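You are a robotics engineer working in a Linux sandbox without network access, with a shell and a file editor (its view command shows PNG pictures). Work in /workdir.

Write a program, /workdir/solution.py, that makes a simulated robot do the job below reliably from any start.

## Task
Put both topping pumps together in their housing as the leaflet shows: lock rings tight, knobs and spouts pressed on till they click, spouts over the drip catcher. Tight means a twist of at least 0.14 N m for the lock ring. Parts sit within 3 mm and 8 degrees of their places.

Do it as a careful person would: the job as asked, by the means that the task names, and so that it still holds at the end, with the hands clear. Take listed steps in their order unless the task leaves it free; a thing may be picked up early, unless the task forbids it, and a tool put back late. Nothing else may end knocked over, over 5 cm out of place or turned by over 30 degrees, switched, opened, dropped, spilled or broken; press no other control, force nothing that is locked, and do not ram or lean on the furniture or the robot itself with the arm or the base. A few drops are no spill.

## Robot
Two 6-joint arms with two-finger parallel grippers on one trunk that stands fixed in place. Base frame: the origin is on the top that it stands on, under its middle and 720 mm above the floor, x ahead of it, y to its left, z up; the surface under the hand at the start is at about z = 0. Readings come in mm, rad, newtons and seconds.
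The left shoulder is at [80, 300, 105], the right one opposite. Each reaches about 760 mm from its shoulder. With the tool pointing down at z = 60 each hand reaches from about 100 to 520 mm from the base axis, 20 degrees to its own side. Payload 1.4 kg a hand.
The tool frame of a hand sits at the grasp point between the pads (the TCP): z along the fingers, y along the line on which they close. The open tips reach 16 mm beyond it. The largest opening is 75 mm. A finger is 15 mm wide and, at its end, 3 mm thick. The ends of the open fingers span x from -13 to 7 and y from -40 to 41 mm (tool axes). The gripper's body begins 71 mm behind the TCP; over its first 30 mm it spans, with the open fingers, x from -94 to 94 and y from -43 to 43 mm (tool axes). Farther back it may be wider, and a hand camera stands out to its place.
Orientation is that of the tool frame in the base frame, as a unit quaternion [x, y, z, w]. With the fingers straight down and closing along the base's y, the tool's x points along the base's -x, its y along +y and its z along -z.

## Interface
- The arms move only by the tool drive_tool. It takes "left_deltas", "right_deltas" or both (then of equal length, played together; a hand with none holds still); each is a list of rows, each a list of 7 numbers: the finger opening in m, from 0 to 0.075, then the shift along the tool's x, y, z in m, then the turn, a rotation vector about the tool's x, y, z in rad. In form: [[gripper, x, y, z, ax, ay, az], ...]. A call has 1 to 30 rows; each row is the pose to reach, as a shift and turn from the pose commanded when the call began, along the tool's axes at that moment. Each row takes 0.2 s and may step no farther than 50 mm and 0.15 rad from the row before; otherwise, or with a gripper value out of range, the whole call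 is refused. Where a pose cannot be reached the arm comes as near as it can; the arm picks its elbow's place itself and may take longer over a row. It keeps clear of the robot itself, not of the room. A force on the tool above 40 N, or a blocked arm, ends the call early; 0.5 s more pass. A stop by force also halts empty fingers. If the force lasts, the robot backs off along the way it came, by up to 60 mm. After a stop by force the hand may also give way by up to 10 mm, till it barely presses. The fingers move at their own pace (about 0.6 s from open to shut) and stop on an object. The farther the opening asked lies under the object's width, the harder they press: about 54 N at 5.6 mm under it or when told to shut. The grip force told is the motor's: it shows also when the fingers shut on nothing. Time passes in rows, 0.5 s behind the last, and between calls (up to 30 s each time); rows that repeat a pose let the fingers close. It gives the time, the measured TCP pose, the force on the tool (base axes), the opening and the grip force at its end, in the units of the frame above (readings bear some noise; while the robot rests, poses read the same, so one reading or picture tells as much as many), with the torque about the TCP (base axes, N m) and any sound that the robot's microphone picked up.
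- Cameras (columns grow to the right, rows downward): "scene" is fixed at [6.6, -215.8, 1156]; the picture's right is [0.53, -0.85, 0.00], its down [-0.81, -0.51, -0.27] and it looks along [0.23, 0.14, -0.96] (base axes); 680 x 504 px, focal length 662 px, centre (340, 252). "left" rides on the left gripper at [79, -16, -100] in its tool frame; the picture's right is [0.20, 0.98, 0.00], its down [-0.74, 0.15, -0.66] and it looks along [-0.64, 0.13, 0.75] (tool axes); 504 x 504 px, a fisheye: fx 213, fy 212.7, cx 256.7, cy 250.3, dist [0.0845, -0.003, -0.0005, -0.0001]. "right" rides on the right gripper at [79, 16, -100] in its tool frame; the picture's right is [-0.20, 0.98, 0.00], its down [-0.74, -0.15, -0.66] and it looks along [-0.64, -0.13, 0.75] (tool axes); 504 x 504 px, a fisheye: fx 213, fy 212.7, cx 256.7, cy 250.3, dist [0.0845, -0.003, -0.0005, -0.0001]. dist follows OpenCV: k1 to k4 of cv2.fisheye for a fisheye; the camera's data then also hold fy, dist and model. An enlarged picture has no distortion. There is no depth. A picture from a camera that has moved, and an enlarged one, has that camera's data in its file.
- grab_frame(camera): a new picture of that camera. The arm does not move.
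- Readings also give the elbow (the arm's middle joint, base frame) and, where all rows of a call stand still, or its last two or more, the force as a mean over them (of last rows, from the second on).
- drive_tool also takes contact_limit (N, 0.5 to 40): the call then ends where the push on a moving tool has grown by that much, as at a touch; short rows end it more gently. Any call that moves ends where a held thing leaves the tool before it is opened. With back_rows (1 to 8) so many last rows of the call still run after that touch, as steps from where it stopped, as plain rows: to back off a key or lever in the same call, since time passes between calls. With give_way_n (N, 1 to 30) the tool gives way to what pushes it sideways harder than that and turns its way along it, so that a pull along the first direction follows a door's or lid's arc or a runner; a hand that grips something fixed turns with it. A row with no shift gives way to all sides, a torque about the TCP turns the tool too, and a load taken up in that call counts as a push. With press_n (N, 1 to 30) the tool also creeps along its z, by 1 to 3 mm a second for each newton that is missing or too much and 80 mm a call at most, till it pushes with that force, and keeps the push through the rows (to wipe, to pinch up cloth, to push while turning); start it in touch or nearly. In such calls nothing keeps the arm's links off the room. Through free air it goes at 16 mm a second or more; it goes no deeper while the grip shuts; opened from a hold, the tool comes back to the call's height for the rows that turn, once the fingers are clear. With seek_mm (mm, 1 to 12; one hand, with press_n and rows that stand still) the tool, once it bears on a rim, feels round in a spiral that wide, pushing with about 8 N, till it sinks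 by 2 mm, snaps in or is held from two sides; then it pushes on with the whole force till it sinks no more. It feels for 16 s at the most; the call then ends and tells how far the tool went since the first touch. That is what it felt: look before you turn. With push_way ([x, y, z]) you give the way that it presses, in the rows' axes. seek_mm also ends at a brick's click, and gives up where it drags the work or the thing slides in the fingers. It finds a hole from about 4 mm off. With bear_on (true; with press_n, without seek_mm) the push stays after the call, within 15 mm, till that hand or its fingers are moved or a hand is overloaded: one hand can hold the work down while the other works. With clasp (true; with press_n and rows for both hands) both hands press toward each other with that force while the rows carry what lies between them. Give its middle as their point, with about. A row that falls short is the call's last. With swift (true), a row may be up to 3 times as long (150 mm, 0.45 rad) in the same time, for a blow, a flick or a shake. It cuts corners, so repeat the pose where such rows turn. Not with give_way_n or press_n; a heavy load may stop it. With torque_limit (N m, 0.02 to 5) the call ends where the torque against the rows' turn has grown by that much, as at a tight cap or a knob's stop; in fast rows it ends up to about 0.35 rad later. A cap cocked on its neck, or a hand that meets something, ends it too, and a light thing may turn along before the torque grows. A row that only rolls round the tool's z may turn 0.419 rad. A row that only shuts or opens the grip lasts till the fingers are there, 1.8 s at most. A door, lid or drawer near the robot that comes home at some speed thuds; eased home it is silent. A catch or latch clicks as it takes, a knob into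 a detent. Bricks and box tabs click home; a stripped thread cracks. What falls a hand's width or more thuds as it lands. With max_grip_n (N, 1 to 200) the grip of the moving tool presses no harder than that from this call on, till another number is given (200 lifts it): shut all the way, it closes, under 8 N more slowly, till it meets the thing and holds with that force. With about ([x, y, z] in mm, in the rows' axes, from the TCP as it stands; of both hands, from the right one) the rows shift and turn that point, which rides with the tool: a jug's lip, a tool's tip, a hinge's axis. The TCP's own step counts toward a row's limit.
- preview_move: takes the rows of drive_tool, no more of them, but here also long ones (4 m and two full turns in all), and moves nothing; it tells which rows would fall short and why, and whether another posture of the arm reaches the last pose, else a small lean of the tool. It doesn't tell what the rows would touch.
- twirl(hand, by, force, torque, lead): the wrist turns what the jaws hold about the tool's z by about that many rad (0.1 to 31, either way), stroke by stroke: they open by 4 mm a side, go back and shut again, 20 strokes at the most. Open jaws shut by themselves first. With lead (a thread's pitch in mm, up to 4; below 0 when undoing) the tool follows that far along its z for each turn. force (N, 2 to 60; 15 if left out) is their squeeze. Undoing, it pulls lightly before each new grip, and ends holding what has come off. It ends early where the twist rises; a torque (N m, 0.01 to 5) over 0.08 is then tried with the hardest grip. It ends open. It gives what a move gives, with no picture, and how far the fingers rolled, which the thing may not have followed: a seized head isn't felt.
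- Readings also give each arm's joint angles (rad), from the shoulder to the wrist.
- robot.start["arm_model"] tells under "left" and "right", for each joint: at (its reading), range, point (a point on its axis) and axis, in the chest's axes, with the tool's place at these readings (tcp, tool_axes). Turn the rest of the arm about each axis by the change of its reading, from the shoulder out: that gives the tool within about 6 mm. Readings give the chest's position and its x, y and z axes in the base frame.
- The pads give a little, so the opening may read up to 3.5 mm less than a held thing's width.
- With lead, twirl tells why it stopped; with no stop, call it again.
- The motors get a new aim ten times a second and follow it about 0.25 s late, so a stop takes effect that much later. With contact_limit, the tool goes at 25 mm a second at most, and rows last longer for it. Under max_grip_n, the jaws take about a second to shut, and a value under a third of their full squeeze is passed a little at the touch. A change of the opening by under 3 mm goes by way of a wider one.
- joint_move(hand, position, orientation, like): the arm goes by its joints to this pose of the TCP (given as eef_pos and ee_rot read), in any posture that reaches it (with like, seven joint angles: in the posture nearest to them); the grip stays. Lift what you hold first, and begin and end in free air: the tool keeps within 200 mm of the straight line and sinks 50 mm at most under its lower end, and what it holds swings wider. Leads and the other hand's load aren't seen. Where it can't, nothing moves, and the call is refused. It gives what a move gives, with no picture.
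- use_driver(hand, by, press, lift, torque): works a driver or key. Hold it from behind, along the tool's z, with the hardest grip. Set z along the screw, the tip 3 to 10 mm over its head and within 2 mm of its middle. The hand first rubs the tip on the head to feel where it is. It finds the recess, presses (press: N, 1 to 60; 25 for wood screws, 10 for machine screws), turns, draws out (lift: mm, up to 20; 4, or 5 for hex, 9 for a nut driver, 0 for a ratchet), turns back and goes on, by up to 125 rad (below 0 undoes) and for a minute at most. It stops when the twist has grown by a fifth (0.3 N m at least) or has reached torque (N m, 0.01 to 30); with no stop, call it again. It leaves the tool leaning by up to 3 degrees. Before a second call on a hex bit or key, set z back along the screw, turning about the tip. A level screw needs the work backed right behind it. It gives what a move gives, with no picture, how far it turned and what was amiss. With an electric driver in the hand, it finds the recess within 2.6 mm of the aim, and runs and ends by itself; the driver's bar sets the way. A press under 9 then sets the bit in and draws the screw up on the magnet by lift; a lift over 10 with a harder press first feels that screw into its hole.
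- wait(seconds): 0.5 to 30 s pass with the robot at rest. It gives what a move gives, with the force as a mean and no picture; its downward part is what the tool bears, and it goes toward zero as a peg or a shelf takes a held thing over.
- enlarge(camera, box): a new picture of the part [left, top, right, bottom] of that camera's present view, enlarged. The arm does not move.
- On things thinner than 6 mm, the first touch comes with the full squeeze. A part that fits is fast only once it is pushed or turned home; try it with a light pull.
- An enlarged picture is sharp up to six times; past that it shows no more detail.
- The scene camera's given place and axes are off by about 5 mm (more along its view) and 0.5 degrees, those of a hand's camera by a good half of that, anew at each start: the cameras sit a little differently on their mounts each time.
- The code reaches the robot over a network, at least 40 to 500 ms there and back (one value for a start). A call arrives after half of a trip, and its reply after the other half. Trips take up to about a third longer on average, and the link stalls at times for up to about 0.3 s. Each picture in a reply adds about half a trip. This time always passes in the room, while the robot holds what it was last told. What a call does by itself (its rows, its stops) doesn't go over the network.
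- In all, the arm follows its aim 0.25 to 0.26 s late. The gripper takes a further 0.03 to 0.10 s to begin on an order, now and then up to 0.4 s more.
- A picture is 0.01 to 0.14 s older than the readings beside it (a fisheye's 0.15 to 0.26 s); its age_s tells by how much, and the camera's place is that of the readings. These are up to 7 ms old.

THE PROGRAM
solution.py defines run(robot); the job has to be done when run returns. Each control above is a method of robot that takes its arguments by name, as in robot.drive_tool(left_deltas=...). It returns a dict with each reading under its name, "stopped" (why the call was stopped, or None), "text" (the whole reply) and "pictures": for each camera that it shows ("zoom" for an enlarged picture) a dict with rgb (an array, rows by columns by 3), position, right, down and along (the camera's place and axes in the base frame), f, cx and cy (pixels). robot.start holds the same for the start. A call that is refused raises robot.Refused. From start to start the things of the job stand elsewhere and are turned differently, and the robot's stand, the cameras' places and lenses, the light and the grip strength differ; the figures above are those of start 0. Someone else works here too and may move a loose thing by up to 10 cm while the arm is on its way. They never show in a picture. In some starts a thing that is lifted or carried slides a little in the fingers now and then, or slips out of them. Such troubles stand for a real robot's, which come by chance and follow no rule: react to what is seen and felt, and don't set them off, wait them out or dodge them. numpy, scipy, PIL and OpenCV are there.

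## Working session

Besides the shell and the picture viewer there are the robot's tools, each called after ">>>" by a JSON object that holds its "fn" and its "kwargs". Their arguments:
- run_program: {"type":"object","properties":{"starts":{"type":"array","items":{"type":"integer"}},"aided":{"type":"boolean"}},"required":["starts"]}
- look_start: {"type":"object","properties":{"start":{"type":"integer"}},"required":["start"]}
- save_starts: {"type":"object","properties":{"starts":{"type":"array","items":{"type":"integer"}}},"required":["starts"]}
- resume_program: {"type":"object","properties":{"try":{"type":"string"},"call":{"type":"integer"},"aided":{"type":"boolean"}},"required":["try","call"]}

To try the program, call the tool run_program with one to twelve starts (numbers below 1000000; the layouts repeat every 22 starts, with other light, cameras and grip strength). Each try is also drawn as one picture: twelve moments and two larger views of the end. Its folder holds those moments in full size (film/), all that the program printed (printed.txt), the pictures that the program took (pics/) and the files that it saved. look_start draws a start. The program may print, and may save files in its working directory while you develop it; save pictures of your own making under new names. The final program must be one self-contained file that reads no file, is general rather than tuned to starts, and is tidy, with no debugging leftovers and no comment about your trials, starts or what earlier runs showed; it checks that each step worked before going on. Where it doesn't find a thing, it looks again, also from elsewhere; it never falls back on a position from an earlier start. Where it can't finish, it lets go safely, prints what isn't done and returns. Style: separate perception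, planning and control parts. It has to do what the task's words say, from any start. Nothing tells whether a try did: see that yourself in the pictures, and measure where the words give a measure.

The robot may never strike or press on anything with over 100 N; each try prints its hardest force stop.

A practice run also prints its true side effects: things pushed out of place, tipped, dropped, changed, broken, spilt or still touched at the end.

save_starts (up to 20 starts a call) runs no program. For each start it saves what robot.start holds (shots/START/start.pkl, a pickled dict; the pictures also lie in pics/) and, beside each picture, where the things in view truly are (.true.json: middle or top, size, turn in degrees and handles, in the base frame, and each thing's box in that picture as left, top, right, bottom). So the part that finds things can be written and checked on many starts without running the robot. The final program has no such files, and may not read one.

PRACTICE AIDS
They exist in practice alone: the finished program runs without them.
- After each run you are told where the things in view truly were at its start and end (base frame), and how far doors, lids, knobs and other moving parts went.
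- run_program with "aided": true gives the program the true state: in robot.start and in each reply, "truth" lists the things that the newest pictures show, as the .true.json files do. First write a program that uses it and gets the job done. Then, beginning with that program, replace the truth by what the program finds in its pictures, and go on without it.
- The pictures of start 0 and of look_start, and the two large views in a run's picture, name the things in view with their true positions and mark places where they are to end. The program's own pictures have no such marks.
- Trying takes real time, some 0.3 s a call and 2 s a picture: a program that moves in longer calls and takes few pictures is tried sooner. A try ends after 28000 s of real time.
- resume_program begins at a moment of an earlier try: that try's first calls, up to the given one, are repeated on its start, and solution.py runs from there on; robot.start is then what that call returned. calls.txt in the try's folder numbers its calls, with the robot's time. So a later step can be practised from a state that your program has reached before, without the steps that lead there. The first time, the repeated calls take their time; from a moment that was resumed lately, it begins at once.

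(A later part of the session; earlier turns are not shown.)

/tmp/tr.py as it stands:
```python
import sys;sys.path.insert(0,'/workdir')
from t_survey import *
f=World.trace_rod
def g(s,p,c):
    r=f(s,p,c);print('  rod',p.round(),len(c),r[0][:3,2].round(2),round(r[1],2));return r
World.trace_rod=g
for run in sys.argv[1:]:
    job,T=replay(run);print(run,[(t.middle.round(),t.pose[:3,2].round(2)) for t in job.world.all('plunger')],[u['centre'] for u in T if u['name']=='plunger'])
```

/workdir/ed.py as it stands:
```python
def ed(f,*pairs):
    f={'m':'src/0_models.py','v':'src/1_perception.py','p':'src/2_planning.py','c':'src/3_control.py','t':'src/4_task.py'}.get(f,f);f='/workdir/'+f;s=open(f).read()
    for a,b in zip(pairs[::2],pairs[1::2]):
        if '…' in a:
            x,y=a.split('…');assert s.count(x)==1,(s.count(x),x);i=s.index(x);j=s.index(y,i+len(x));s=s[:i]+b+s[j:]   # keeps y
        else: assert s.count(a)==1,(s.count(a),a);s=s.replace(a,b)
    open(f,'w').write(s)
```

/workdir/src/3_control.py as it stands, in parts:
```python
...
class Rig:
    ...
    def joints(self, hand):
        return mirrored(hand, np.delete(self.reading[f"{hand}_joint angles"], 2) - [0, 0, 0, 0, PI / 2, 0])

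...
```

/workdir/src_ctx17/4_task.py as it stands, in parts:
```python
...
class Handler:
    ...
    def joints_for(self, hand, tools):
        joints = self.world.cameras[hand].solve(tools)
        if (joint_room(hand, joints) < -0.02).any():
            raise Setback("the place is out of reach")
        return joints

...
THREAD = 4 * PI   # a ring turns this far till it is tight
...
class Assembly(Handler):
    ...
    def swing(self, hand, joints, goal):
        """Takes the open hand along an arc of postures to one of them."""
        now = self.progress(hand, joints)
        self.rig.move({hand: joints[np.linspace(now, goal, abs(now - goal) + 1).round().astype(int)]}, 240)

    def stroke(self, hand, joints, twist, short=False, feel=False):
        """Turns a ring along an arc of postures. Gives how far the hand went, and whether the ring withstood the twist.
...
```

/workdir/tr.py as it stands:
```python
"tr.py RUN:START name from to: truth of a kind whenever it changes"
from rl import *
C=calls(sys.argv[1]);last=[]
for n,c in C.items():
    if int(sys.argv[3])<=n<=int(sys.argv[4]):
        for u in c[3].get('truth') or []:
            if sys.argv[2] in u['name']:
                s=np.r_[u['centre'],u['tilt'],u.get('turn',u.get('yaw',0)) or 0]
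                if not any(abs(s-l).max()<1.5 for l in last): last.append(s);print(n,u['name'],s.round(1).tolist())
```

```bash
cd /workdir && awk '$1>=618 && $1<=652' runs/037_start347/log.txt | grep -v "align\|look l\|lower <" | cut -c1-190 | head -50; python3 tr.py 037:347 "pump knob" 615 652 | cut -c1-140 | tail -22; python3 tr.py 037:347 "plunger" 609 652 | cut -c1-140 | tail
```

```text
 618  876.4   . l 5  [372.5 327.7  68.3] F [-0.5 -0.3 -1.3] T [0.01, 0.01, 0.02] w 34.4  
 618  876.4  put_in brown knob <brown knob left from [361. 325.  20.] to [328. -84. 179.] w36.0 g[ 2.   0.  21.5] gz[-0.5  0.  -0.9] tilt 29/30> -1
 618  876.4   travel left [-1.2  0.5  0.9  1.4 -0.5  2. ]
 619  883.1    . l 30  [437.3  91.8 208.2] F [-1.   1.8 -1.1] T [-0.11, 0.0, 0.0] w 34.4  
 620  886.9    . l 16  [328.9 -85.4 253.9] F [-0.5  0.1 -0.4] T [-0.05, 0.01, 0.04] w 34.4  
 620  886.9   insert <brown knob left from [361. 325.  20.] to [328. -84. 179.] w36.0 g[ 2.   0.  21.5] gz[-0.5  0.  -0.9] tilt 29/30> 18.0 0 2
 624  886.9      seen ['s18', 'r24', 'l28', 'l46'] *brown knob [-0.3 -0.8  1.7] 2/2; spout [-4.7  2.3 -0.6] 92/90; catcher [ 3.8 -2.2 -2.2] 0/0; ball [ 0.8 -4.5  0.2] 0/145 ev 2.2
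 625  889.3      . l 4  [325.8 -88.7 230.1] F [-0.1  0.5 -0.6] T [0.0, 0.0, 0.04] w 34.3  
 629  889.3      seen ['s19', 'r24', 'l28', 'l49'] *brown knob [0.8 0.6 1.8] 2/1; spout [-3.6  2.7 -0.6] 92/90; catcher [ 2.7 -2.2 -2.2] 0/0; ball [ 1.  -4.4  0.2] 0/145 ev 2.4
 630  891.6      . l 3  [323.6 -89.8 229.1] F [-0.3  0.5  0. ] T [0.01, -0.01, 0.0] w 34.3  
 634  891.6      seen ['s19', 'r24', 'l29', 'l51'] *brown knob [2.  0.6 2.3] 3/0; spout [-3.1  2.9 -0.6] 92/90; catcher [ 2.3 -2.2 -2.2] 0/0; ball [ 1.1 -4.4  0.2] 0/145 ev 2.1
 635  894.1      . l 4  [323.2 -90.6 226.6] F [0.3 0.  0.4] T [0.04, -0.02, -0.02] w 34.3  
 639  894.1      seen ['s20', 'r23', 'l29', 'l47'] *brown knob [2.9 0.7 2.7] 2/3; spout [-3.   2.9 -0.6] 92/90; catcher [ 2.1 -2.2 -2.2] 0/0; ball [ 1.2 -4.4  0.2] 0/145 ev 1.8
 640  897.5     . l 9  [325.4 -90.9 220.5] F [ 0.1 -0.9  3.1] T [0.02, 0.05, 0.0] w 34.3  
 640  897.5    -> lower 12.088348139873176
 641  899.0    . l 4  [325.2 -91.  225.2] F [-0.3 -0.1 -1.2] T [-0.02, -0.01, -0.03] w 34.3  
 645  899.0      seen ['s21', 'r24', 'l28', 'l45'] *brown knob [1.7 1.2 3.2] 3/5; spout [-2.8  3.  -0.7] 92/90; catcher [ 1.9 -2.2 -2.1] 0/0; ball [ 1.2 -4.4  0.2] 0/145 ev 1.9
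 646  901.5      . l 4  [325.2 -89.2 226.5] F [-2.6  5.2 -3.4] T [-0.04, -0.05, 0.03] w 34.3  
 650  901.5      seen ['s18', 'r24', 'l27', 'l48'] *brown knob [2.4 1.7 3.1] 2/7; spout [-2.7  3.  -0.7] 92/90; catcher [ 1.8 -2.2 -2.1] 0/0; ball [ 1.2 -4.4  0.2] 0/145; spring [ 2.9 -0.8  
 650  901.5      SETBACK the brown knob slid in the fingers
615 pump knob [373.0, 318.0, 21.0, 0.0, 160.0]
618 pump knob [374.0, 316.0, 62.0, 1.0, 161.0]
619 pump knob [446.0, 96.0, 195.0, 39.0, -34.0]
620 pump knob [341.0, -84.0, 234.0, 2.0, -126.0]
625 pump knob [338.0, -87.0, 211.0, 1.0, -126.0]
630 pump knob [335.0, -88.0, 210.0, 0.0, -127.0]
635 pump knob [333.0, -89.0, 207.0, 3.0, -127.0]
640 pump knob [336.0, -90.0, 202.0, 4.0, -126.0]
641 pump knob [336.0, -90.0, 206.0, 5.0, -126.0]
646 pump knob [334.0, -88.0, 208.0, 7.0, -126.0]
609 plunger [341.0, 17.0, 146.0, 0.0, 138.0]
609 plunger [338.0, -88.0, 146.0, 0.0, 135.0]
```

```bash
cd /workdir && grep -n "screwed" src/*.py; cat src/0_models.py; cat build.py
```

```text
src/0_models.py:306:    screwed: float = 0.0         # how far a ring has been turned on
src/4_task.py:685:        joints, proofs, resisted = self.joints_for(hand, halfway @ arc), 0, ring.screwed > 0
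src/4_task.py:689:            spinning = ring.screwed > 1.4 * THREAD   # then it lies on the neck without having taken the thread
src/4_task.py:691:            ring.screwed = ring.screwed * (resisted or not spinning) + turned
src/4_task.py:694:                if ring.screwed > 0.7 * THREAD:
src/4_task.py:696:                ring.screwed, proofs = max(0, ring.screwed - self.stroke(hand, joints[::-1], 1.0)[0]), 0   # cocked
"""Puts two topping pumps together in their housing.

The file has five parts:
  MODELS      rigid motions, the arms' kinematics and the shapes of the things
  PERCEPTION  a small network finds marks (corners, tips, mouths) in each picture; one adjustment over
              all pictures places the things and calibrates the cameras and the arms
  PLANNING    grasps, set-downs for a new grip, and paths that keep clear of everything
  CONTROL     the calls to the robot
  TASK        the leaflet's steps, each one checked before the next
The network's weights stand at the end. Lengths are in mm and angles in rad.
"""
import base64
import heapq
import lzma
from contextlib import suppress
from dataclasses import dataclass, field, replace
from functools import cache
from itertools import product

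import cv2
import numpy as np
from scipy.linalg import block_diag
from scipy.spatial.transform import Rotation

# ======================================================================================================
# MODELS
# ======================================================================================================

inv, norm, PI = np.linalg.inv, np.linalg.norm, np.pi
X, Y, Z = 0, 1, 2
UP = np.array([0.0, 0.0, 1.0])


def unit(v):
    return v / (norm(v, axis=-1, keepdims=True) + 1e-12)


def rigid(rotation=np.eye(3), position=(0, 0, 0)):
    """A 4 x 4 pose, or a stack of them."""
    rotation, position = np.asarray(rotation), np.asarray(position)
    pose = np.zeros(np.broadcast_shapes(rotation.shape[:-2], position.shape[:-1]) + (4, 4))
    pose[..., :3, :3], pose[..., :3, 3], pose[..., 3, 3] = rotation, position, 1
    return pose


def shift(x=0.0, y=0.0, z=0.0):
    return rigid(position=np.stack(np.broadcast_arrays(x, y, z), -1))


def turn(axis, angle):
    pose = rigid(position=np.zeros(np.shape(angle) + (3,)))
    i, j = (axis + 1) % 3, (axis + 2) % 3
    pose[..., i, i] = pose[..., j, j] = np.cos(angle)
    pose[..., j, i], pose[..., i, j] = np.sin(angle), -np.sin(angle)
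    return pose


def to_pose(step):
    """The pose for a shift and a rotation vector, six numbers in all."""
    return rigid(Rotation.from_rotvec(step[..., 3:]).as_matrix(), step[..., :3])


def to_step(pose):
    return np.concatenate([pose[..., :3, 3], Rotation.from_matrix(pose[..., :3, :3]).as_rotvec()], -1)


def nudged(pose, step):
    """The pose after a step in base axes, turning about its own origin."""
    return rigid(to_pose(step)[..., :3, :3] @ pose[..., :3, :3], pose[..., :3, 3] + step[..., :3])


def step_between(start, end):
    """The step for which nudged(start, step) is end."""
    return to_step(rigid(end[..., :3, :3] @ start[:3, :3].T, end[..., :3, 3] - start[:3, 3]))


def close_to(pose, other, distance, angle):
    step = step_between(pose, other)
    return norm(step[:3]) < distance and norm(step[3:]) < angle


def carry(pose, points):
    """Points (n x 3) taken through a pose, or through each of a stack."""
    return points @ np.swapaxes(pose[..., :3, :3], -1, -2) + pose[..., None, :3, 3]


def divided(path, parts):
    """A path with each leg cut into so many parts."""
    return np.vstack([np.linspace(a, b, parts, endpoint=False) for a, b in zip(path, path[1:])] + [path[-1]])


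def levelling(direction):
    """The shortest turn that brings a direction upright."""
    heading = np.arctan2(direction[Y], direction[X])
    return turn(Z, heading) @ turn(Y, -np.arctan2(norm(direction[:2]), direction[Z])) @ turn(Z, -heading)


def lean(pose):
    """The angle between a pose's z and the vertical."""
    return np.arccos(np.clip(pose[..., Z, Z], -1, 1))


# ---- The arms

HANDS = ("left", "right")
OTHER = {"left": "right", "right": "left"}
MIRROR = {"left": -1, "right": 1}
SHOULDER = {"left": np.array([60, 300, 105.1]), "right": np.array([60, -300, 105.1])}
LINKS = [(Y, (20, 0, 0)), (Y, (0, 0, 264)), (Y, (-60, 0, 245)), (X, (0, 0, 74)), (Z, (0, 0, 0))]
WRIST_TO_TCP = np.array([44, 0, 166.35])
JOINT_RANGE = {"left": np.array([[-3.02, -1.536, 0.035, -1.536, -1.536, -2.059],
                                 [2.58, 2.059, 3.054, 1.536, 1.536, 2.059]]),
               "right": np.array([[-2.58, -1.536, 0.035, -1.536, -1.536, -2.059],
                                  [3.02, 2.059, 3.054, 1.536, 1.536, 2.059]])}
JOINT_AXES = [Z] + [axis for axis, _ in LINKS]
JOINT_STIFFNESS = np.array([80, 80, 80, 10, 10, 10]) * 1e3   # N mm per rad
FULL_OPENING = 75.0


def mirrored(hand, joints):
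    """Joint angles of the right arm, or their mirror image for the left one."""
    side = MIRROR[hand]
    return np.asarray(joints, float) * [side, 1, 1, 1, side, side]


def link_poses(hand, joints, flaws=np.eye(4)):
    """The poses of the six links and of the tool; flaws tell how each sits amiss on the one before."""
    seats = rigid(position=[SHOULDER[hand], *(offset for _, offset in LINKS), WRIST_TO_TCP]) @ flaws
    poses = [np.eye(4)]
    for i, axis in enumerate(JOINT_AXES):
        poses.append(poses[-1] @ seats[..., i, :, :] @ turn(axis, joints[..., i]))
    return poses[1:] + [poses[-1] @ seats[..., 6, :, :]]


def tool_pose(hand, joints):
    return link_poses(hand, joints)[-1]


def joint_give(hand, joints, force):
    """How far the soft joints give under a force at the TCP."""
    *links, tool = link_poses(hand, joints)
    return np.stack([np.cross(link[..., :3, axis], (tool - link)[..., :3, 3]) @ force
                     for link, axis in zip(links, JOINT_AXES)], -1) / JOINT_STIFFNESS


def solve_joints(hand, tool):
    """Joint angles for tool poses, with the elbow up; NaN beyond reach."""
    wrist = tool[..., :3, 3] - tool[..., :3, :3] @ WRIST_TO_TCP - SHOULDER[hand]
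    swing = np.arctan2(wrist[..., Y], wrist[..., X])
    local = turn(Z, -swing) @ tool
    pitch = np.arctan2(local[..., X, Z], local[..., Z, Z]) % (2 * PI)
    out = np.hypot(wrist[..., X], wrist[..., Y]) - 20 - 74 * np.sin(pitch)
    up = wrist[..., Z] - 74 * np.cos(pitch)
    upper, fore = 264, np.hypot(245, 60)
    with np.errstate(invalid="ignore"):
        bend = np.arccos((out ** 2 + up ** 2 - upper ** 2 - fore ** 2) / (2 * upper * fore))
    shoulder = np.arctan2(out, up) - np.arctan2(fore * np.sin(bend), upper + fore * np.cos(bend))
    elbow = bend + np.arctan2(60, 245)
    return np.stack([swing, shoulder, elbow, pitch - shoulder - elbow, np.arcsin(np.clip(-local[..., Y, Z], -1, 1)),
                     np.arctan2(local[..., Y, X], local[..., Y, Y])], -1)


def joint_room(hand, joints):
    """How far the tightest joint is from the end of its range; below zero where it is out of reach."""
    low, high = JOINT_RANGE[hand]
    return np.nan_to_num(np.minimum(joints - low, high - joints).min(-1), nan=-1)


# ---- The things. Each has its origin at its foot and z up; the front (tray, socket, nozzle) is at -y.

def block(x0, x1, y0, y1, z0, z1, rounding=0.0):
    """A solid: its middle, its half sizes and the radius of its upright edges."""
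    return [(x0 + x1) / 2, (y0 + y1) / 2, (z0 + z1) / 2, abs(x1 - x0) / 2, (y1 - y0) / 2, (z1 - z0) / 2, rounding]


def post(radius, z0, z1, x=0.0, y=0.0):
    return block(x - radius, x + radius, y - radius, y + radius, z0, z1, radius)


def tub(x, y, height, wall):
    """The floor and the walls of an open box."""
    return ([block(-x, x, -y, y, 0, wall, 3.5), block(2 - x, x - 2, y - wall, y, 0, height),
             block(2 - x, x - 2, -y, wall - y, 0, height)]
            + [block(side * x, side * (x - wall), 2 - y, y - 2, 0, height) for side in (-1, 1)])


def shrunk(solids, margin):
    return solids - margin * (np.arange(7) > 2)


def solid_distance(points, solids):
    """The distance from each point to the nearest of these solids; below zero inside."""
    solids = solids.astype("f4")[..., None]
    x, y, z = (abs(points[:, i].astype("f4") - solids[:, i]) - solids[:, 3 + i] for i in (X, Y, Z))

    def corner(a, b):
        return np.sqrt(np.maximum(a, 0) ** 2 + np.maximum(b, 0) ** 2) + np.minimum(np.maximum(a, b), 0)

    return corner(corner(x + solids[:, 6], y + solids[:, 6]) - solids[:, 6], z).min(0)


def corners(name, x, ys, z):
    return [(name, (side * x, y, z)) for side in (-1, 1) for y in ys]


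MARKS = ["ball", "spring end", "rod tip", "piston", "ring top", "ring foot", "brown cap", "knob foot", "red cap",
         "stub", "collar", "first bend", "second bend", "nozzle", "neck", "socket", "barrel foot", "lid front",
         "lid back", "jar rim", "jar foot", "catcher corner", "outer corner", "inner corner", "tray corner",
         "brown label", "red label", "board corner", "cup", "ball seat", "spring peg", "plunger seat", "spout seat",
         "spout rest", "step 1", "step 4", "step 7", "step 10", "plan view", "fingertip"]
# How poorly the size of each mark tells its distance; a corner looks much the same from near and far.
RANGE_DOUBT = np.array([0.65 if {"corner", "lid", "jar"} & set(name.split()) else 0.35 for name in MARKS])


class Shape:
    """A kind of thing: the marks seen on it, its solids, and the directions that are up when it rests.

    symmetry tells how many turns about z look alike (0: all). A flat thing never leaves the table's plane."""

    def __init__(self, count, marks, solids, rests=((0, 0, 1),), symmetry=1, flat=False):
        self.count, self.symmetry, self.flat = count, symmetry, flat
        self.mark_ids = np.array([MARKS.index(name) for name, _ in marks])
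        self.marks = np.array([point for _, point in marks], float)
        self.solids = np.array(solids, float)
        self.rests = unit(np.array(rests, float))
        around = turn(Z, (np.arange(16) + 0.01) * PI / 8)[:, :2, X]
        self.hull = np.vstack([s[:3] + np.c_[np.sign(around) * (s[3:5] - s[6]) + around * s[6], np.full(16, z)]
                               for s in self.solids for z in (-s[5], s[5])])
        self.middle = (self.hull.min(0) + self.hull.max(0)) / 2
        self.radius = norm(self.hull - self.middle, axis=1).max()

    def nearest_rest(self, pose):
        """The resting direction that is most nearly up at this pose, in base axes."""
        rests = self.rests
        if self.symmetry == 0:
            rests = carry(turn(Z, np.arctan2(pose[Z, Y], pose[Z, X])), rests)
        rests = rests @ pose[:3, :3].T
        return rests[rests[:, Z].argmax()]


def board_shape(side):
    holders = [("cup", -48, 91, 22, 30), ("ball seat", -88, -112, 9, 12), ("spring peg", -34, -112, 8, 24),
               ("plunger seat", 26, -112, 18, 13), ("spout seat", 88, -48, 10, 20), ("spout rest", 88, -110, 13, 43)]
    return Shape(1, corners("board corner", 109, (-139, 139), 7.5) + [(n, (side * x, y, z)) for n, x, y, _, z in holders],
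                 [block(-110, 110, -140, 140, 0, 8)] + [post(r, 8, z + 1, side * x, y) for _, x, y, r, z in holders],
                 flat=True)


def knob_shape(cap):
    return Shape(1, [(cap, (0, 0, 26)), ("knob foot", (0, 0, 0))], [post(9, 0, 12), post(18, 12, 25)],
                 rests=[(0, 0, 1), (1, 0, 0), (0, 0, -1)], symmetry=0)


SHAPES = {
    "housing": Shape(1, corners("outer corner", 100, (-33.7, 99), 82) + corners("inner corner", 82.2, (-24, 88.9), 82)
                     + corners("tray corner", 100, (-99,), 10.7)
                     + [("brown label", (-51.9, -34, 57.1)), ("red label", (51.9, -34, 57.1))],
                     [block(-100, 100, *rest) for rest in ((-33.7, 99, 0, 55), (-33.7, -24, 0, 82), (88.9, 99, 0, 82),
                                                           (-99, 0, 0, 9), (-99, -95, 0, 15))]
                     + [block(side * x, side * 100, *rest) for side in (-1, 1)
                        for x, *rest in ((82.2, -33.7, 99, 0, 82), (92, -99, 0, 0, 15))], flat=True),
    "left board": board_shape(-1),
    "right board": board_shape(1),
    "leaflet": Shape(1, [("step 1", (-200.6, 46.4, 252.9)), ("step 4", (200.6, 46.4, 252.9)), ("step 7", (2, 0.2, 169.7)),
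                         ("step 10", (-98.9, -46.6, 85.5)), ("plan view", (103, -45.2, 87.9))],
                     [block(-212, 212, -97 + z * 0.556, 100, 0, z + 12) for z in range(0, 284, 12)], flat=True),
    "jar": Shape(2, corners("jar rim", 27.3, (-53.3, 53.3), 100) + corners("jar foot", 27.5, (-53.7, 53.7), 0.5),
                 tub(29, 55, 100, 2.2), rests=[(0, 0, 1), (1, 0, 0), (-1, 0, 0)], symmetry=2),
    "body": Shape(2, [("neck", (0, 0, 114)), ("socket", (0, -54.3, 102)), ("barrel foot", (0, 0, 0))]
                  + corners("lid front", 31, (-73.1,), 90.5) + corners("lid back", 31, (41,), 90.5),
                  [post(16.7, 0, 114), block(-31, 31, -73.1, 41, 88, 90.5), block(-26, 26, -68, 36, 81, 88),
                   post(9.4, 90, 102, y=-54.3), block(-4.5, 4.5, -59, 0, 37, 81)],
                  rests=[(0, 0, 1), (1, 0, 0.17), (-1, 0, 0.17), (0, -1, 0.28)]),
    "ball": Shape(2, [("ball", (0, 0, 8))], [post(5, 0, 16), post(8, 3, 13)], symmetry=0),
    "spring": Shape(2, [("spring end", (0, 0, 1)), ("spring end", (0, 0, 69))], [post(11.8, 0, 70)],
                    rests=[(0, 0, 1), (1, 0, 0)], symmetry=0),
    "plunger": Shape(2, [("rod tip", (0, 0, 84)), ("piston", (0, 0, 11.8))], [post(12.5, 0, 12), post(5, 12, 84)],
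                     rests=[(0, 0, 1), (1, 0, -0.105)], symmetry=0),
    "ring": Shape(2, [("ring top", (0, 0, 17.6)), ("ring foot", (0, 0, 0))], [post(23.5, 0, 17.6)],
                  rests=[(0, 0, 1), (1, 0, 0), (0, 0, -1)], symmetry=0),
    "brown knob": knob_shape("brown cap"),
    "red knob": knob_shape("red cap"),
    "spout": Shape(2, [("stub", (0, 0, 0)), ("collar", (0, 0, 17.6)), ("first bend", (0, 0, 48.3)),
                       ("second bend", (0, -62.1, 48.3)), ("nozzle", (0, -62.1, 29.2))],
                   [post(4.5, 0, 11), post(8.5, 10.6, 24.6), post(6, 24, 48), block(-6, 6, -63, 1, 42.3, 54.3),
                    post(6, 29.2, 48, y=-62.1)], rests=[(1, 0.01, -0.1), (-1, 0.01, -0.1)]),
    "catcher": Shape(1, corners("catcher corner", 88.3, (-24.3, 24.3), 19),
                     tub(90, 26, 19, 2.5) + [block(x - 1.5, x + 1.5, -25, 25, 0, 18) for x in range(-72, 73, 18)], symmetry=2),
}
LIFT = 45.0   # a part is lifted straight off the table by this much


@dataclass(eq=False)
class Thing:
    kind: str
    pose: np.ndarray
    since: int = 0               # the first picture that shows it where it is now
    belief: tuple = None         # (pose, spread): what is known of its place without pictures
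    fitted: bool = False         # it has been put into the housing
    hand: str = None             # the hand that holds it
    in_hand: np.ndarray = None   # its pose in that hand's tool frame
    width: float = 0.0           # between the fingers that hold it
    evidence: float = 0.0        # how many of its marks the last look showed in that hand
    bias: complex = 0j           # how far beside its place, as seen, it is aimed with this grip
    lift: float = LIFT           # how far it must rise to come free
    screwed: float = 0.0         # how far a ring has been turned on
    failed_takes: tuple = ()     # the tool poses at which the fingers didn't get hold of it
    failed_grasps: tuple = ()    # those, in its own frame, with which it didn't go into its place
    stopovers: tuple = ()        # the places where it is planned to get a new grip
    origins: tuple = ()          # those where it has lain, to put it back if nothing else works

    @property
    def shape(self):
        return SHAPES[self.kind]

    @property
    def middle(self):
        return self.pose[:3, :3] @ self.shape.middle + self.pose[:3, 3]


"build.py [weights.npy] -> sol.py (whole program)"
import sys,glob,lzma,base64,os,numpy as np,textwrap
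if len(sys.argv)>1:
    import nn
    out=[];P=nn.split(np.load(sys.argv[1]));del P[24];s=1<<(10-int(sys.argv[2]) if len(sys.argv)>2 else 4)
    for w,b in P: out+=[b.astype('f2').view('u2'),((w.astype('f2').view('u2').astype(int)+s//2)//s*s).astype('u2').ravel()]
    t=base64.b64encode(lzma.compress(np.concatenate(out).tobytes(),filters=[dict(id=lzma.FILTER_LZMA2,preset=9,lc=0,lp=1,pb=1,dict_size=1<<20)])).decode()
    open('/workdir/weights.txt','w').write('# The detector\'s weights, as 16-bit floats: for each layer the biases, then the kernels.\nWEIGHTS = """\n'+'\n'.join(t[i:i+120] for i in range(0,len(t),120))+'\n"""\n')
s=''.join(open(f).read() for f in sorted(glob.glob('/workdir/src/*.py')))+open('/workdir/weights.txt').read()
open('/workdir/sol.py','w').write(s);print('sol.py',len(s))
```

```bash
cd /workdir && cat > e.py <<'EOF'
from ed import ed
ed('m','''    failed_takes: tuple''','''    proofs: int = 0              # how many times in a row it has withstood the twist
    failed_takes: tuple''')
ed('t','''        joints, proofs, resisted = self.joints_for(hand, halfway @ arc), 0, ring.screwed > 0
''','''        joints, resisted = self.joints_for(hand, halfway @ arc), ring.screwed > 0
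''','''            proofs = proofs + 1 if resisted…        self.swing(hand, joints, entry)''',
'''            ring.proofs = ring.proofs + 1 if resisted and turned < 0.7 else 0
            if ring.proofs >= 2:
                if ring.screwed > 0.7 * THREAD:
                    break
                ring.proofs = 0   # so early, it must be cocked
                ring.screwed = max(0, ring.screwed - self.stroke(hand, joints[::-1], 1.0)[0])
''','''        if proofs < 2:''','''        if ring.proofs < 2:''',
'''(3, -3, -3, 0, 0, 0)''','''(-7, -4, -3, 0, 0, 0)''')
EOF
python3 e.py; python3 build.py; sed -n 1,390p src/1_perception.py
```

```text
sol.py 835311
# ======================================================================================================
# PERCEPTION
# ======================================================================================================

class Detector:
    """A U-shaped network that finds the marks in a picture that is free of local stretch."""

    LAYERS = [(3, 12, 16), (3, 64, 32), (3, 32, 48), (1, 192, 64), (3, 64, 32), (3, 32, 64), (1, 256, 64),
              (3, 64, 48), (3, 48, 64), (1, 256, 48), (3, 48, 32), (3, 32, 48), (1, 48, 256), (3, 64, 48),
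              (3, 48, 64), (1, 64, 256), (3, 64, 32), (3, 32, 64), (3, 64, 32), (3, 32, 64), (1, 64, 192),
              (3, 48, 32), (3, 32, 48), (1, 48, 96), (1, 96, len(MARKS)), (1, 96, 4 * len(MARKS))]
    QUARTER_TURNS = (0, 1)   # each picture is read in these turns, and the results are averaged

    def __init__(self):
        numbers, self.layers = np.frombuffer(lzma.decompress(base64.b64decode(WEIGHTS)), "<f2").astype("f4"), []
        for size, inputs, outputs in self.LAYERS:
            bias, weights, numbers = np.split(numbers, [outputs, (1 + size * size * inputs) * outputs])
            self.layers.append((size, weights.reshape(-1, outputs), bias))

    def features(self, rgb):
        layers = iter(self.layers)

        def linear(x):
            size, weights, bias = next(layers)
            h, w = x.shape[:2]
            if size == 3:
                padded = np.pad(x, ((1, 1), (1, 1), (0, 0)))
                x = np.lib.stride_tricks.sliding_window_view(padded, (3, 3, x.shape[2]))
            return (x.reshape(h * w, -1) @ weights + bias).reshape(h, w, -1)

        def layer(x):
            return np.maximum(linear(x), 0)

        def refine(x):
            return x + linear(layer(x / np.sqrt((x * x).mean(2, keepdims=True) + 0.05)))

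        def fold(x):
            h, w = x.shape[0] // 2, x.shape[1] // 2
            return x.reshape(h, 2, w, -1).swapaxes(1, 2).reshape(h, w, -1)

        def unfold(x):
            h, w = x.shape[:2]
            return x.reshape(h, w, 2, -1).swapaxes(1, 2).reshape(2 * h, 2 * w, -1)

        fine = layer(layer(fold(layer(fold((np.sqrt(rgb.astype("f4") / 255 + 0.03) - 0.7) * 4)))))
        middle = refine(linear(fold(fine)))
        coarse = refine(linear(fold(middle)))
        coarse = refine(coarse + unfold(linear(refine(linear(fold(coarse))))))
        middle = refine(refine(middle + unfold(linear(coarse))))
        fine = fine + unfold(linear(middle))
        features = layer(fine + linear(layer(fine)))
        return features, 1 / (1 + np.exp(-linear(features).clip(-30, 30)))

    def find(self, rgb):
        """For each mark seen: its number, pixel, pixel error, mm per pixel and likelihood."""
        rgb = np.pad(rgb, ((0, -rgb.shape[0] % 32), (0, -rgb.shape[1] % 32), (0, 0)), "edge")
        passes = {k: [np.rot90(result, -k) for result in self.features(np.rot90(rgb, k))] for k in self.QUARTER_TURNS}
        heat = np.ascontiguousarray(sum(heat for _, heat in passes.values()) / len(passes))
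        mass = heat[1:, 1:] + heat[1:, :-1] + heat[:-1, 1:] + heat[:-1, :-1]
        row, column, mark = np.nonzero((mass > 0.08) & (mass == cv2.dilate(mass, np.ones((3, 3)))))
        rows, columns, total = row[:, None] + [0, 0, 1, 1], column[:, None] + [0, 1, 0, 1], mass[row, column, mark]
        _, weights, bias = self.layers[-1]
        found = np.zeros((len(mark), 4))
        for k, (features, heat) in passes.items():
            out = (features[rows, columns] @ weights + bias).reshape(-1, 4, len(MARKS), 4)[np.arange(len(mark)), :, mark]
            out[..., :2] = out[..., :2] @ turn(Z, k * PI / 2)[:2, :2].T + np.stack([columns, rows], -1)
            found += (out * heat[rows, columns, mark[:, None], None]).sum(1) / (len(passes) * total[:, None])
        return mark, found[:, :2] * 4 + 1.5, 0.05 + np.exp(found[:, 2]), np.exp(found[:, 3]), np.minimum(total, 1)


SIGHTING = np.dtype([("mark", int), ("view", int), ("origin", float, 3), ("ray", float, 3), ("blur", float),
                     ("range", float), ("trust", float)])


def camera_pose(picture):
    axes = np.array([picture["right"], picture["down"], picture["along"]]).T
    return rigid(Rotation.from_matrix(axes).as_matrix(), picture["position"])


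def lens_radius(picture, angle):
    """How far from the picture's centre, in focal lengths, a ray at this angle to the axis lands."""
    if picture.get("model") == "fisheye":
        return angle * (1 + sum(k * angle ** (2 * i + 2) for i, k in enumerate(picture["dist"])))
    return np.tan(np.minimum(angle, 1.5))


def lens(picture):
    return np.array([picture["f"], picture.get("fy", picture["f"])]), np.array([picture["cx"], picture["cy"]]) - 0.5


def pixels_of(picture, points):
    focal, centre = lens(picture)
    angle = np.arctan2(norm(points[..., :2], axis=-1), points[..., Z])
    return centre + focal * unit(points[..., :2]) * lens_radius(picture, angle)[..., None]


def rays_of(picture, pixels):
    focal, centre = lens(picture)
    plane, angles = (pixels - centre) / focal, np.linspace(0, 1.5, 1500)
    angle = np.interp(norm(plane, axis=-1), lens_radius(picture, angles), angles)[..., None]
    return np.concatenate([unit(plane) * np.sin(angle), np.cos(angle)], -1)


def in_picture(picture, points, border=0):
    pixels = pixels_of(picture, points)
    inside = (pixels > border) & (pixels < np.array(picture["rgb"].shape[1::-1]) - 1 - border)
    return inside.all(-1) & (unit(points)[..., Z] > 0.45 + border / 250)


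def unstretched(picture):
    """The picture as a stereographic fisheye would show it, so that a ball is round everywhere."""
    if picture.get("model") == "fisheye":
        return picture
    height, width = picture["rgb"].shape[:2]
    out = dict(picture, model="fisheye", dist=[1 / 12, 1 / 120])
    outline = pixels_of(out, rays_of(picture, np.mgrid[0:width:9j, 0:height:9j].reshape(2, -1).T))
    out["cx"], out["cy"] = [picture["cx"], picture["cy"]] - outline.min(0)
    grid = np.stack(np.meshgrid(*[np.arange(int(n)) for n in np.ptp(outline, axis=0)]), -1)
    out["rgb"] = cv2.remap(picture["rgb"], pixels_of(picture, rays_of(out, grid)).astype("f4"), None,
                           cv2.INTER_CUBIC, borderMode=cv2.BORDER_REPLICATE)
    return out


class View:
    """One picture: its marks as rays, and where the camera stood."""

    def __init__(self, number, camera, picture, detector, joints, opening):
        self.number, self.camera, self.picture = number, camera, picture
        self.joints, self.opening = joints, opening
        self.given = self.pose = camera_pose(picture)
        self.own = np.zeros(6)   # what the calibration leaves unexplained, in standard deviations
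        self.matches = {}        # thing -> (its marks, their sightings)
        round_picture = unstretched(picture)
        mark, pixel, error, scale, trust = detector.find(round_picture["rgb"])
        seen = np.zeros(len(mark), SIGHTING)
        seen["mark"], seen["view"], seen["trust"], seen["ray"] = mark, number, trust, rays_of(round_picture, pixel)
        pixel_angle = (1 + seen["ray"][:, Z]) / 2 / picture["f"]
        seen["blur"], seen["range"] = 1.6 * error * pixel_angle / np.sqrt(trust), scale / pixel_angle
        self.seen = seen[in_picture(picture, seen["ray"], 4)]

    def sightings(self, of=None):
        """In base axes: the marks that no thing accounts for, and those of the given one."""
        free = np.ones(len(self.seen), bool)
        for thing, (_, sightings) in self.matches.items():
            free[sightings] = thing is of
        return placed(self.seen[free], self.pose)

    def covers(self, point):
        return in_picture(self.picture, carry(inv(self.pose), point[None]), 15)[0]


def placed(sightings, pose):
    sightings = sightings.copy()
    sightings["origin"], sightings["ray"] = carry(pose, sightings["origin"]), sightings["ray"] @ pose[:3, :3].T
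    return sightings


def agreement(points, sightings, slack):
    """From 0 to 1: how well each point lies on its sighting's ray, at the distance that its size suggests."""
    offset = points - sightings["origin"]
    along = np.maximum(np.einsum("...i,...i", offset, sightings["ray"]), 1)
    aside = (np.einsum("...i,...i", offset, offset) - along ** 2) / (slack ** 2 + (2 * sightings["blur"] * along) ** 2)
    amiss = (np.log(along / sightings["range"]) / RANGE_DOUBT[sightings["mark"]]) ** 2
    return np.exp(-0.5 * np.minimum(aside + amiss ** 2, 60))


def lever(offsets):
    """How points at these offsets move under a small step of their frame (n x 3 x 6)."""
    return np.concatenate([np.broadcast_to(np.eye(3), (len(offsets), 3, 3)), np.cross(offsets[:, None], np.eye(3))], -1)


def ray_errors(points, sightings, slack=0.0):
    """The matrices that weigh a point's distance from its ray, less for strays, and those distances."""
    offset, ray = points - sightings["origin"], sightings["ray"]
    spread = np.sqrt((sightings["blur"] * norm(offset, axis=1)) ** 2 + 0.25 ** 2 + slack ** 2)
    weigh = (np.eye(3) - ray[:, :, None] * ray[:, None]) / spread[:, None, None]
    weigh /= np.sqrt(1 + ((weigh @ offset[..., None]) ** 2).sum(1, keepdims=True) / 5)
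    return weigh, (weigh @ offset[..., None])[..., 0]


def best_pairs(points, marks, sightings, slack):
    """Points and sightings that are each other's best match, and how well they agree."""
    if not len(sightings) or not len(points):
        return np.zeros(0, int), np.zeros(0, int), np.zeros(0)
    table = agreement(points[:, None], sightings, slack) * (marks[:, None] == sightings["mark"])
    merit = table * np.sqrt(sightings["trust"])
    i, j = np.nonzero((table > 0.05) & (merit == merit.max(0)) & (merit == merit.max(1, keepdims=True)))
    return i, j, table[i, j]


def fit_pose(shape, pose, sightings, prior, slacks=(8, 8, 5, 3, 2, 1.5, 1.5)):
    """Fits a thing to sightings, with prior(pose) giving further equations. Gives the pose and each mark's support."""
    sightings = sightings[np.isin(sightings["mark"], shape.mark_ids)]
    by_view = [sightings[sightings["view"] == view] for view in np.unique(sightings["view"])]
    for slack in slacks:
        points, (rows, values), support = carry(pose, shape.marks), prior(pose), np.zeros(len(shape.marks))
        for seen in by_view:
            i, j, agree = best_pairs(points, shape.mark_ids, seen, slack)
            weigh, error = ray_errors(points[i], seen[j], (slack - 1.5) / 3)
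            rows = np.vstack([rows, (weigh @ lever(points[i] - pose[:3, 3])).reshape(-1, 6)])
            values = np.r_[values, -error.ravel()]
            support[i] += agree * seen["trust"][j]
        pose = nudged(pose, np.linalg.solve(rows.T @ rows + np.diag([1e-3] * 3 + [2] * 3), rows.T @ values))
    return pose, support


def near_to(expected, spread):
    """The prior that a pose lies within the given spreads of the expected one."""
    return lambda pose: (np.diag(1 / np.array(spread)), step_between(pose, expected) / spread)


def gripped(tool, in_hand):
    """The prior of a held part: it sits in the fingers as before, unless it is clearly seen to have slid."""
    def prior(pose):
        implied = pose @ inv(in_hand)
        error = to_step(inv(tool) @ implied)
        rows = np.kron(np.eye(2), tool[:3, :3].T) @ np.vstack([lever((implied - pose)[None, :3, 3])[0], np.eye(6)[3:]])
        spread = np.hypot([1.6, 1, 1.6, 0.015, 0.045, 0.02], error / 2)
        return rows / spread[:, None], -error / spread
    return prior


def slips(tool, in_hand):
    """A part's pose in the fingers, and those into which it may have turned or sunk between the pads."""
    pivot = np.eye(3)[Y]
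    axes = [axis for axis in in_hand[:3, Y:3].T if abs(axis[Y]) < 0.3][-1:]
    axes += [pivot] + [np.cross(axis, pivot) for axis in axes]
    turns = [0 * UP] + [angle * axis for axis in axes for angle in (0.25, -0.25, 0.5, -0.5, 0.8, -0.8)]
    sunk = [np.r_[-depth * tool[Z, :3] * [1, 0, 1], 0, 0, 0] for depth in (12, 24)]
    return shift(z=8) @ to_pose(np.vstack([np.c_[np.zeros((len(turns), 3)), turns], sunk])) @ shift(z=-8) @ in_hand


class SceneCamera:
    """How the fixed camera differs from its given place."""
    SPREAD = np.array([8, 8, 12, 0.012, 0.012, 0.012])

    def __init__(self):
        self.values = np.zeros(6)

    def pose(self, view, values, own):
        return view.given @ to_pose((values + 0.002 * own) * self.SPREAD)


class HandCamera:
    """How an arm and its camera differ from their readings."""
    SPREAD = np.array([[0.02, 0.02, 0.02, 0.04, 0.04, 0.04],       # each joint's zero,
                       [0.01, 0.01, 0.01, 0.01, 0.01, 0.01],       # the error that grows with its angle,
                       [0.0, 0.1, 0.1, 0.1, 0.1, 0.1],             # and its sag;
                       [3, 3, 3, 0.007, 0.007, 0.007],             # the seats of the camera,
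                       [5, 5, 4, 0.006, 0.006, 0.006]]             # of the shoulder,
                      + [[0.5] * 3 + [0.002] * 3] * 6)             # and of the other links and the tool
    PLAY = np.array([0.0015, 0.0015, 0.0015, 0.003, 0.003, 0.003])
    MIDDLE = np.array([0, 0.3, 1.5, 1.0, 0, 0])

    def __init__(self, hand, mount):
        self.hand, self.given_mount, self.values = hand, mount, np.zeros(self.SPREAD.size)

    def errors(self, values):
        return values.reshape(values.shape[:-1] + (-1, 6)) * self.SPREAD

    @property
    def mount(self):
        return self.given_mount @ to_pose(self.errors(self.values)[3])

    def links(self, joints, values=None, own=0):
        """Where the links and the tool truly are at these readings."""
        errors = self.errors(self.values if values is None else values)
        zero, growth, sag = np.moveaxis(errors[..., :3, :], -2, 0)
        true = joints + zero + growth * (joints - self.MIDDLE) + sag * self.burden(joints) + own * self.PLAY
        flaws = to_pose(errors[..., 4:, :].reshape(-1, 6)).reshape(errors.shape[:-2] + (7, 4, 4))
        return link_poses(self.hand, true, flaws)

    @staticmethod
    def burden(joints):
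        """The arm's own weight on each joint, to scale."""
        upper, fore, hand = np.moveaxis(np.cumsum(joints[..., 1:4], -1), -1, 0)
        wrist = np.sin(hand) * (0.5 + 0.5 * np.cos(joints[..., 4]))
        elbow = wrist + 3.5 * np.sin(fore - 0.24)
        return np.stack([0 * hand, (elbow + 6 * np.sin(upper)) / 80, elbow / 80, wrist / 10,
                         0.05 * np.cos(hand) * np.sin(joints[..., 4]), 0 * hand], -1)

    def pose(self, view, values, own):
        return self.links(view.joints, values, own)[-1] @ self.given_mount @ to_pose(self.errors(values)[..., 3, :])

    def fingertip_equations(self, view):
        """What the fingertips in a view tell about the camera's seat."""
        tips = np.outer([-1, 1], [0, view.opening / 2 + 1.2, 0]) + [0, 0, 16]
        seen = placed(view.seen, self.mount)
        i, j, _ = best_pairs(tips, np.full(2, MARKS.index("fingertip")), seen, 3)
        weigh, error = ray_errors(tips[i], seen[j], 1)
        rows = np.zeros((3 * len(i),) + self.SPREAD.shape)
        slopes = -weigh @ lever(tips[i] - self.mount[:3, 3]) @ np.kron(np.eye(2), self.mount[:3, :3])
        rows[:, 3] = slopes.reshape(-1, 6) * self.SPREAD[3]
        return rows.reshape(-1, self.SPREAD.size), -error.ravel()

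    def solve(self, tools):
        """The readings at which the tool truly has these poses."""
        joints = wanted = solve_joints(self.hand, tools)
        for _ in range(3):
            joints = joints + wanted - solve_joints(self.hand, self.links(joints)[-1])
        return joints


class Equations:
    """Normal equations in the steps of several unknowns, each known by a key."""

    def __init__(self, sizes):
        self.sizes, total = dict(sizes), sum(sizes.values())
        self.normal, self.pull = np.zeros((total, total)), np.zeros(total)

    def columns(self, keys):
        ends = dict(zip(self.sizes, np.cumsum(list(self.sizes.values()))))
        return np.concatenate([np.arange(ends[key] - self.sizes[key], ends[key]) for key in keys])

    def extended(self, keys):
        """A copy with a further pose among its unknowns for each key."""
        other, n = Equations(self.sizes | dict.fromkeys(keys, 6)), len(self.pull)
        other.normal[:n, :n], other.pull[:n] = self.normal, self.pull
        return other

    def add(self, keys, rows, values):
        columns = self.columns(keys)
        self.normal[np.ix_(columns, columns)] += rows.T @ rows
        self.pull[columns] += rows.T @ values

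    def eliminate(self, key):
        """Takes an unknown out, and keeps what it tells about the others."""
        gone, kept = self.columns([key]), self.columns([other for other in self.sizes if other is not key])
        tie = self.normal[np.ix_(gone, kept)]
        gain = np.linalg.solve(self.normal[np.ix_(gone, gone)] + 1e-4 * np.eye(6), tie).T
        self.normal, self.pull = self.normal[np.ix_(kept, kept)] - gain @ tie, self.pull[kept] - gain @ self.pull[gone]
        self.normal = (self.normal + self.normal.T) / 2
        del self.sizes[key]


class World:
    """All that the pictures have shown: where the things are, and where the cameras and hands truly were."""

    def __init__(self, mounts):
        self.detector = Detector()
        self.cameras = {"scene": SceneCamera(), **{hand: HandCamera(hand, mounts[hand]) for hand in HANDS}}
        self.doubt = {name: np.eye(len(camera.values)) for name, camera in self.cameras.items()}
        self.memory = Equations({name: len(camera.values) for name, camera in self.cameras.items()})
        self.things, self.views = [], []
        self.count = self.last_loss = 0   # the number of views so far, and when a thing was last lost
        self.random = np.random.default_rng(0)

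    def all(self, kind):
        return [thing for thing in self.things if thing.kind == kind]

    def missing(self):
        return [kind for kind, shape in SHAPES.items() if len(self.all(kind)) < shape.count]

    def add_view(self, camera, picture, joints=None, opening=None):
        view = View(self.count, camera, picture, self.detector, joints, opening)
        self.count += 1
        self.views.append(view)
        self.register(view)
        return view

    def remember(self, keep=0):
        """Boils all but the newest views down to equations."""
        while len(self.views) > keep:
            view = self.views.pop(0)
            self.memory = self.memory.extended([view])
            self.add_equations(self.memory, view, 0.3)
            self.memory.eliminate(view)

    def loosen(self, thing, pose=None, spread=None, since=None):
        """The thing has moved, or may have: earlier pictures no longer hold it. Without a spread it rests."""
        self.memory.add([thing], *self.prior(thing)(thing.pose))
        self.memory.eliminate(thing)
        self.memory = self.memory.extended([thing])
        thing.pose = thing.pose if pose is None else pose
        thing.belief = spread and (thing.pose, spread)
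        thing.since = self.count if since is None else since
        for view in self.views:
            view.matches.pop(thing, None)

    def admit(self, thing):
        self.things.append(thing)
        self.memory = self.memory.extended([thing])

    def forget(self, thing):
        self.loosen(thing)
        self.memory.eliminate(thing)
        self.things.remove(thing)
        self.last_loss = self.count

    def shelves(self):
```

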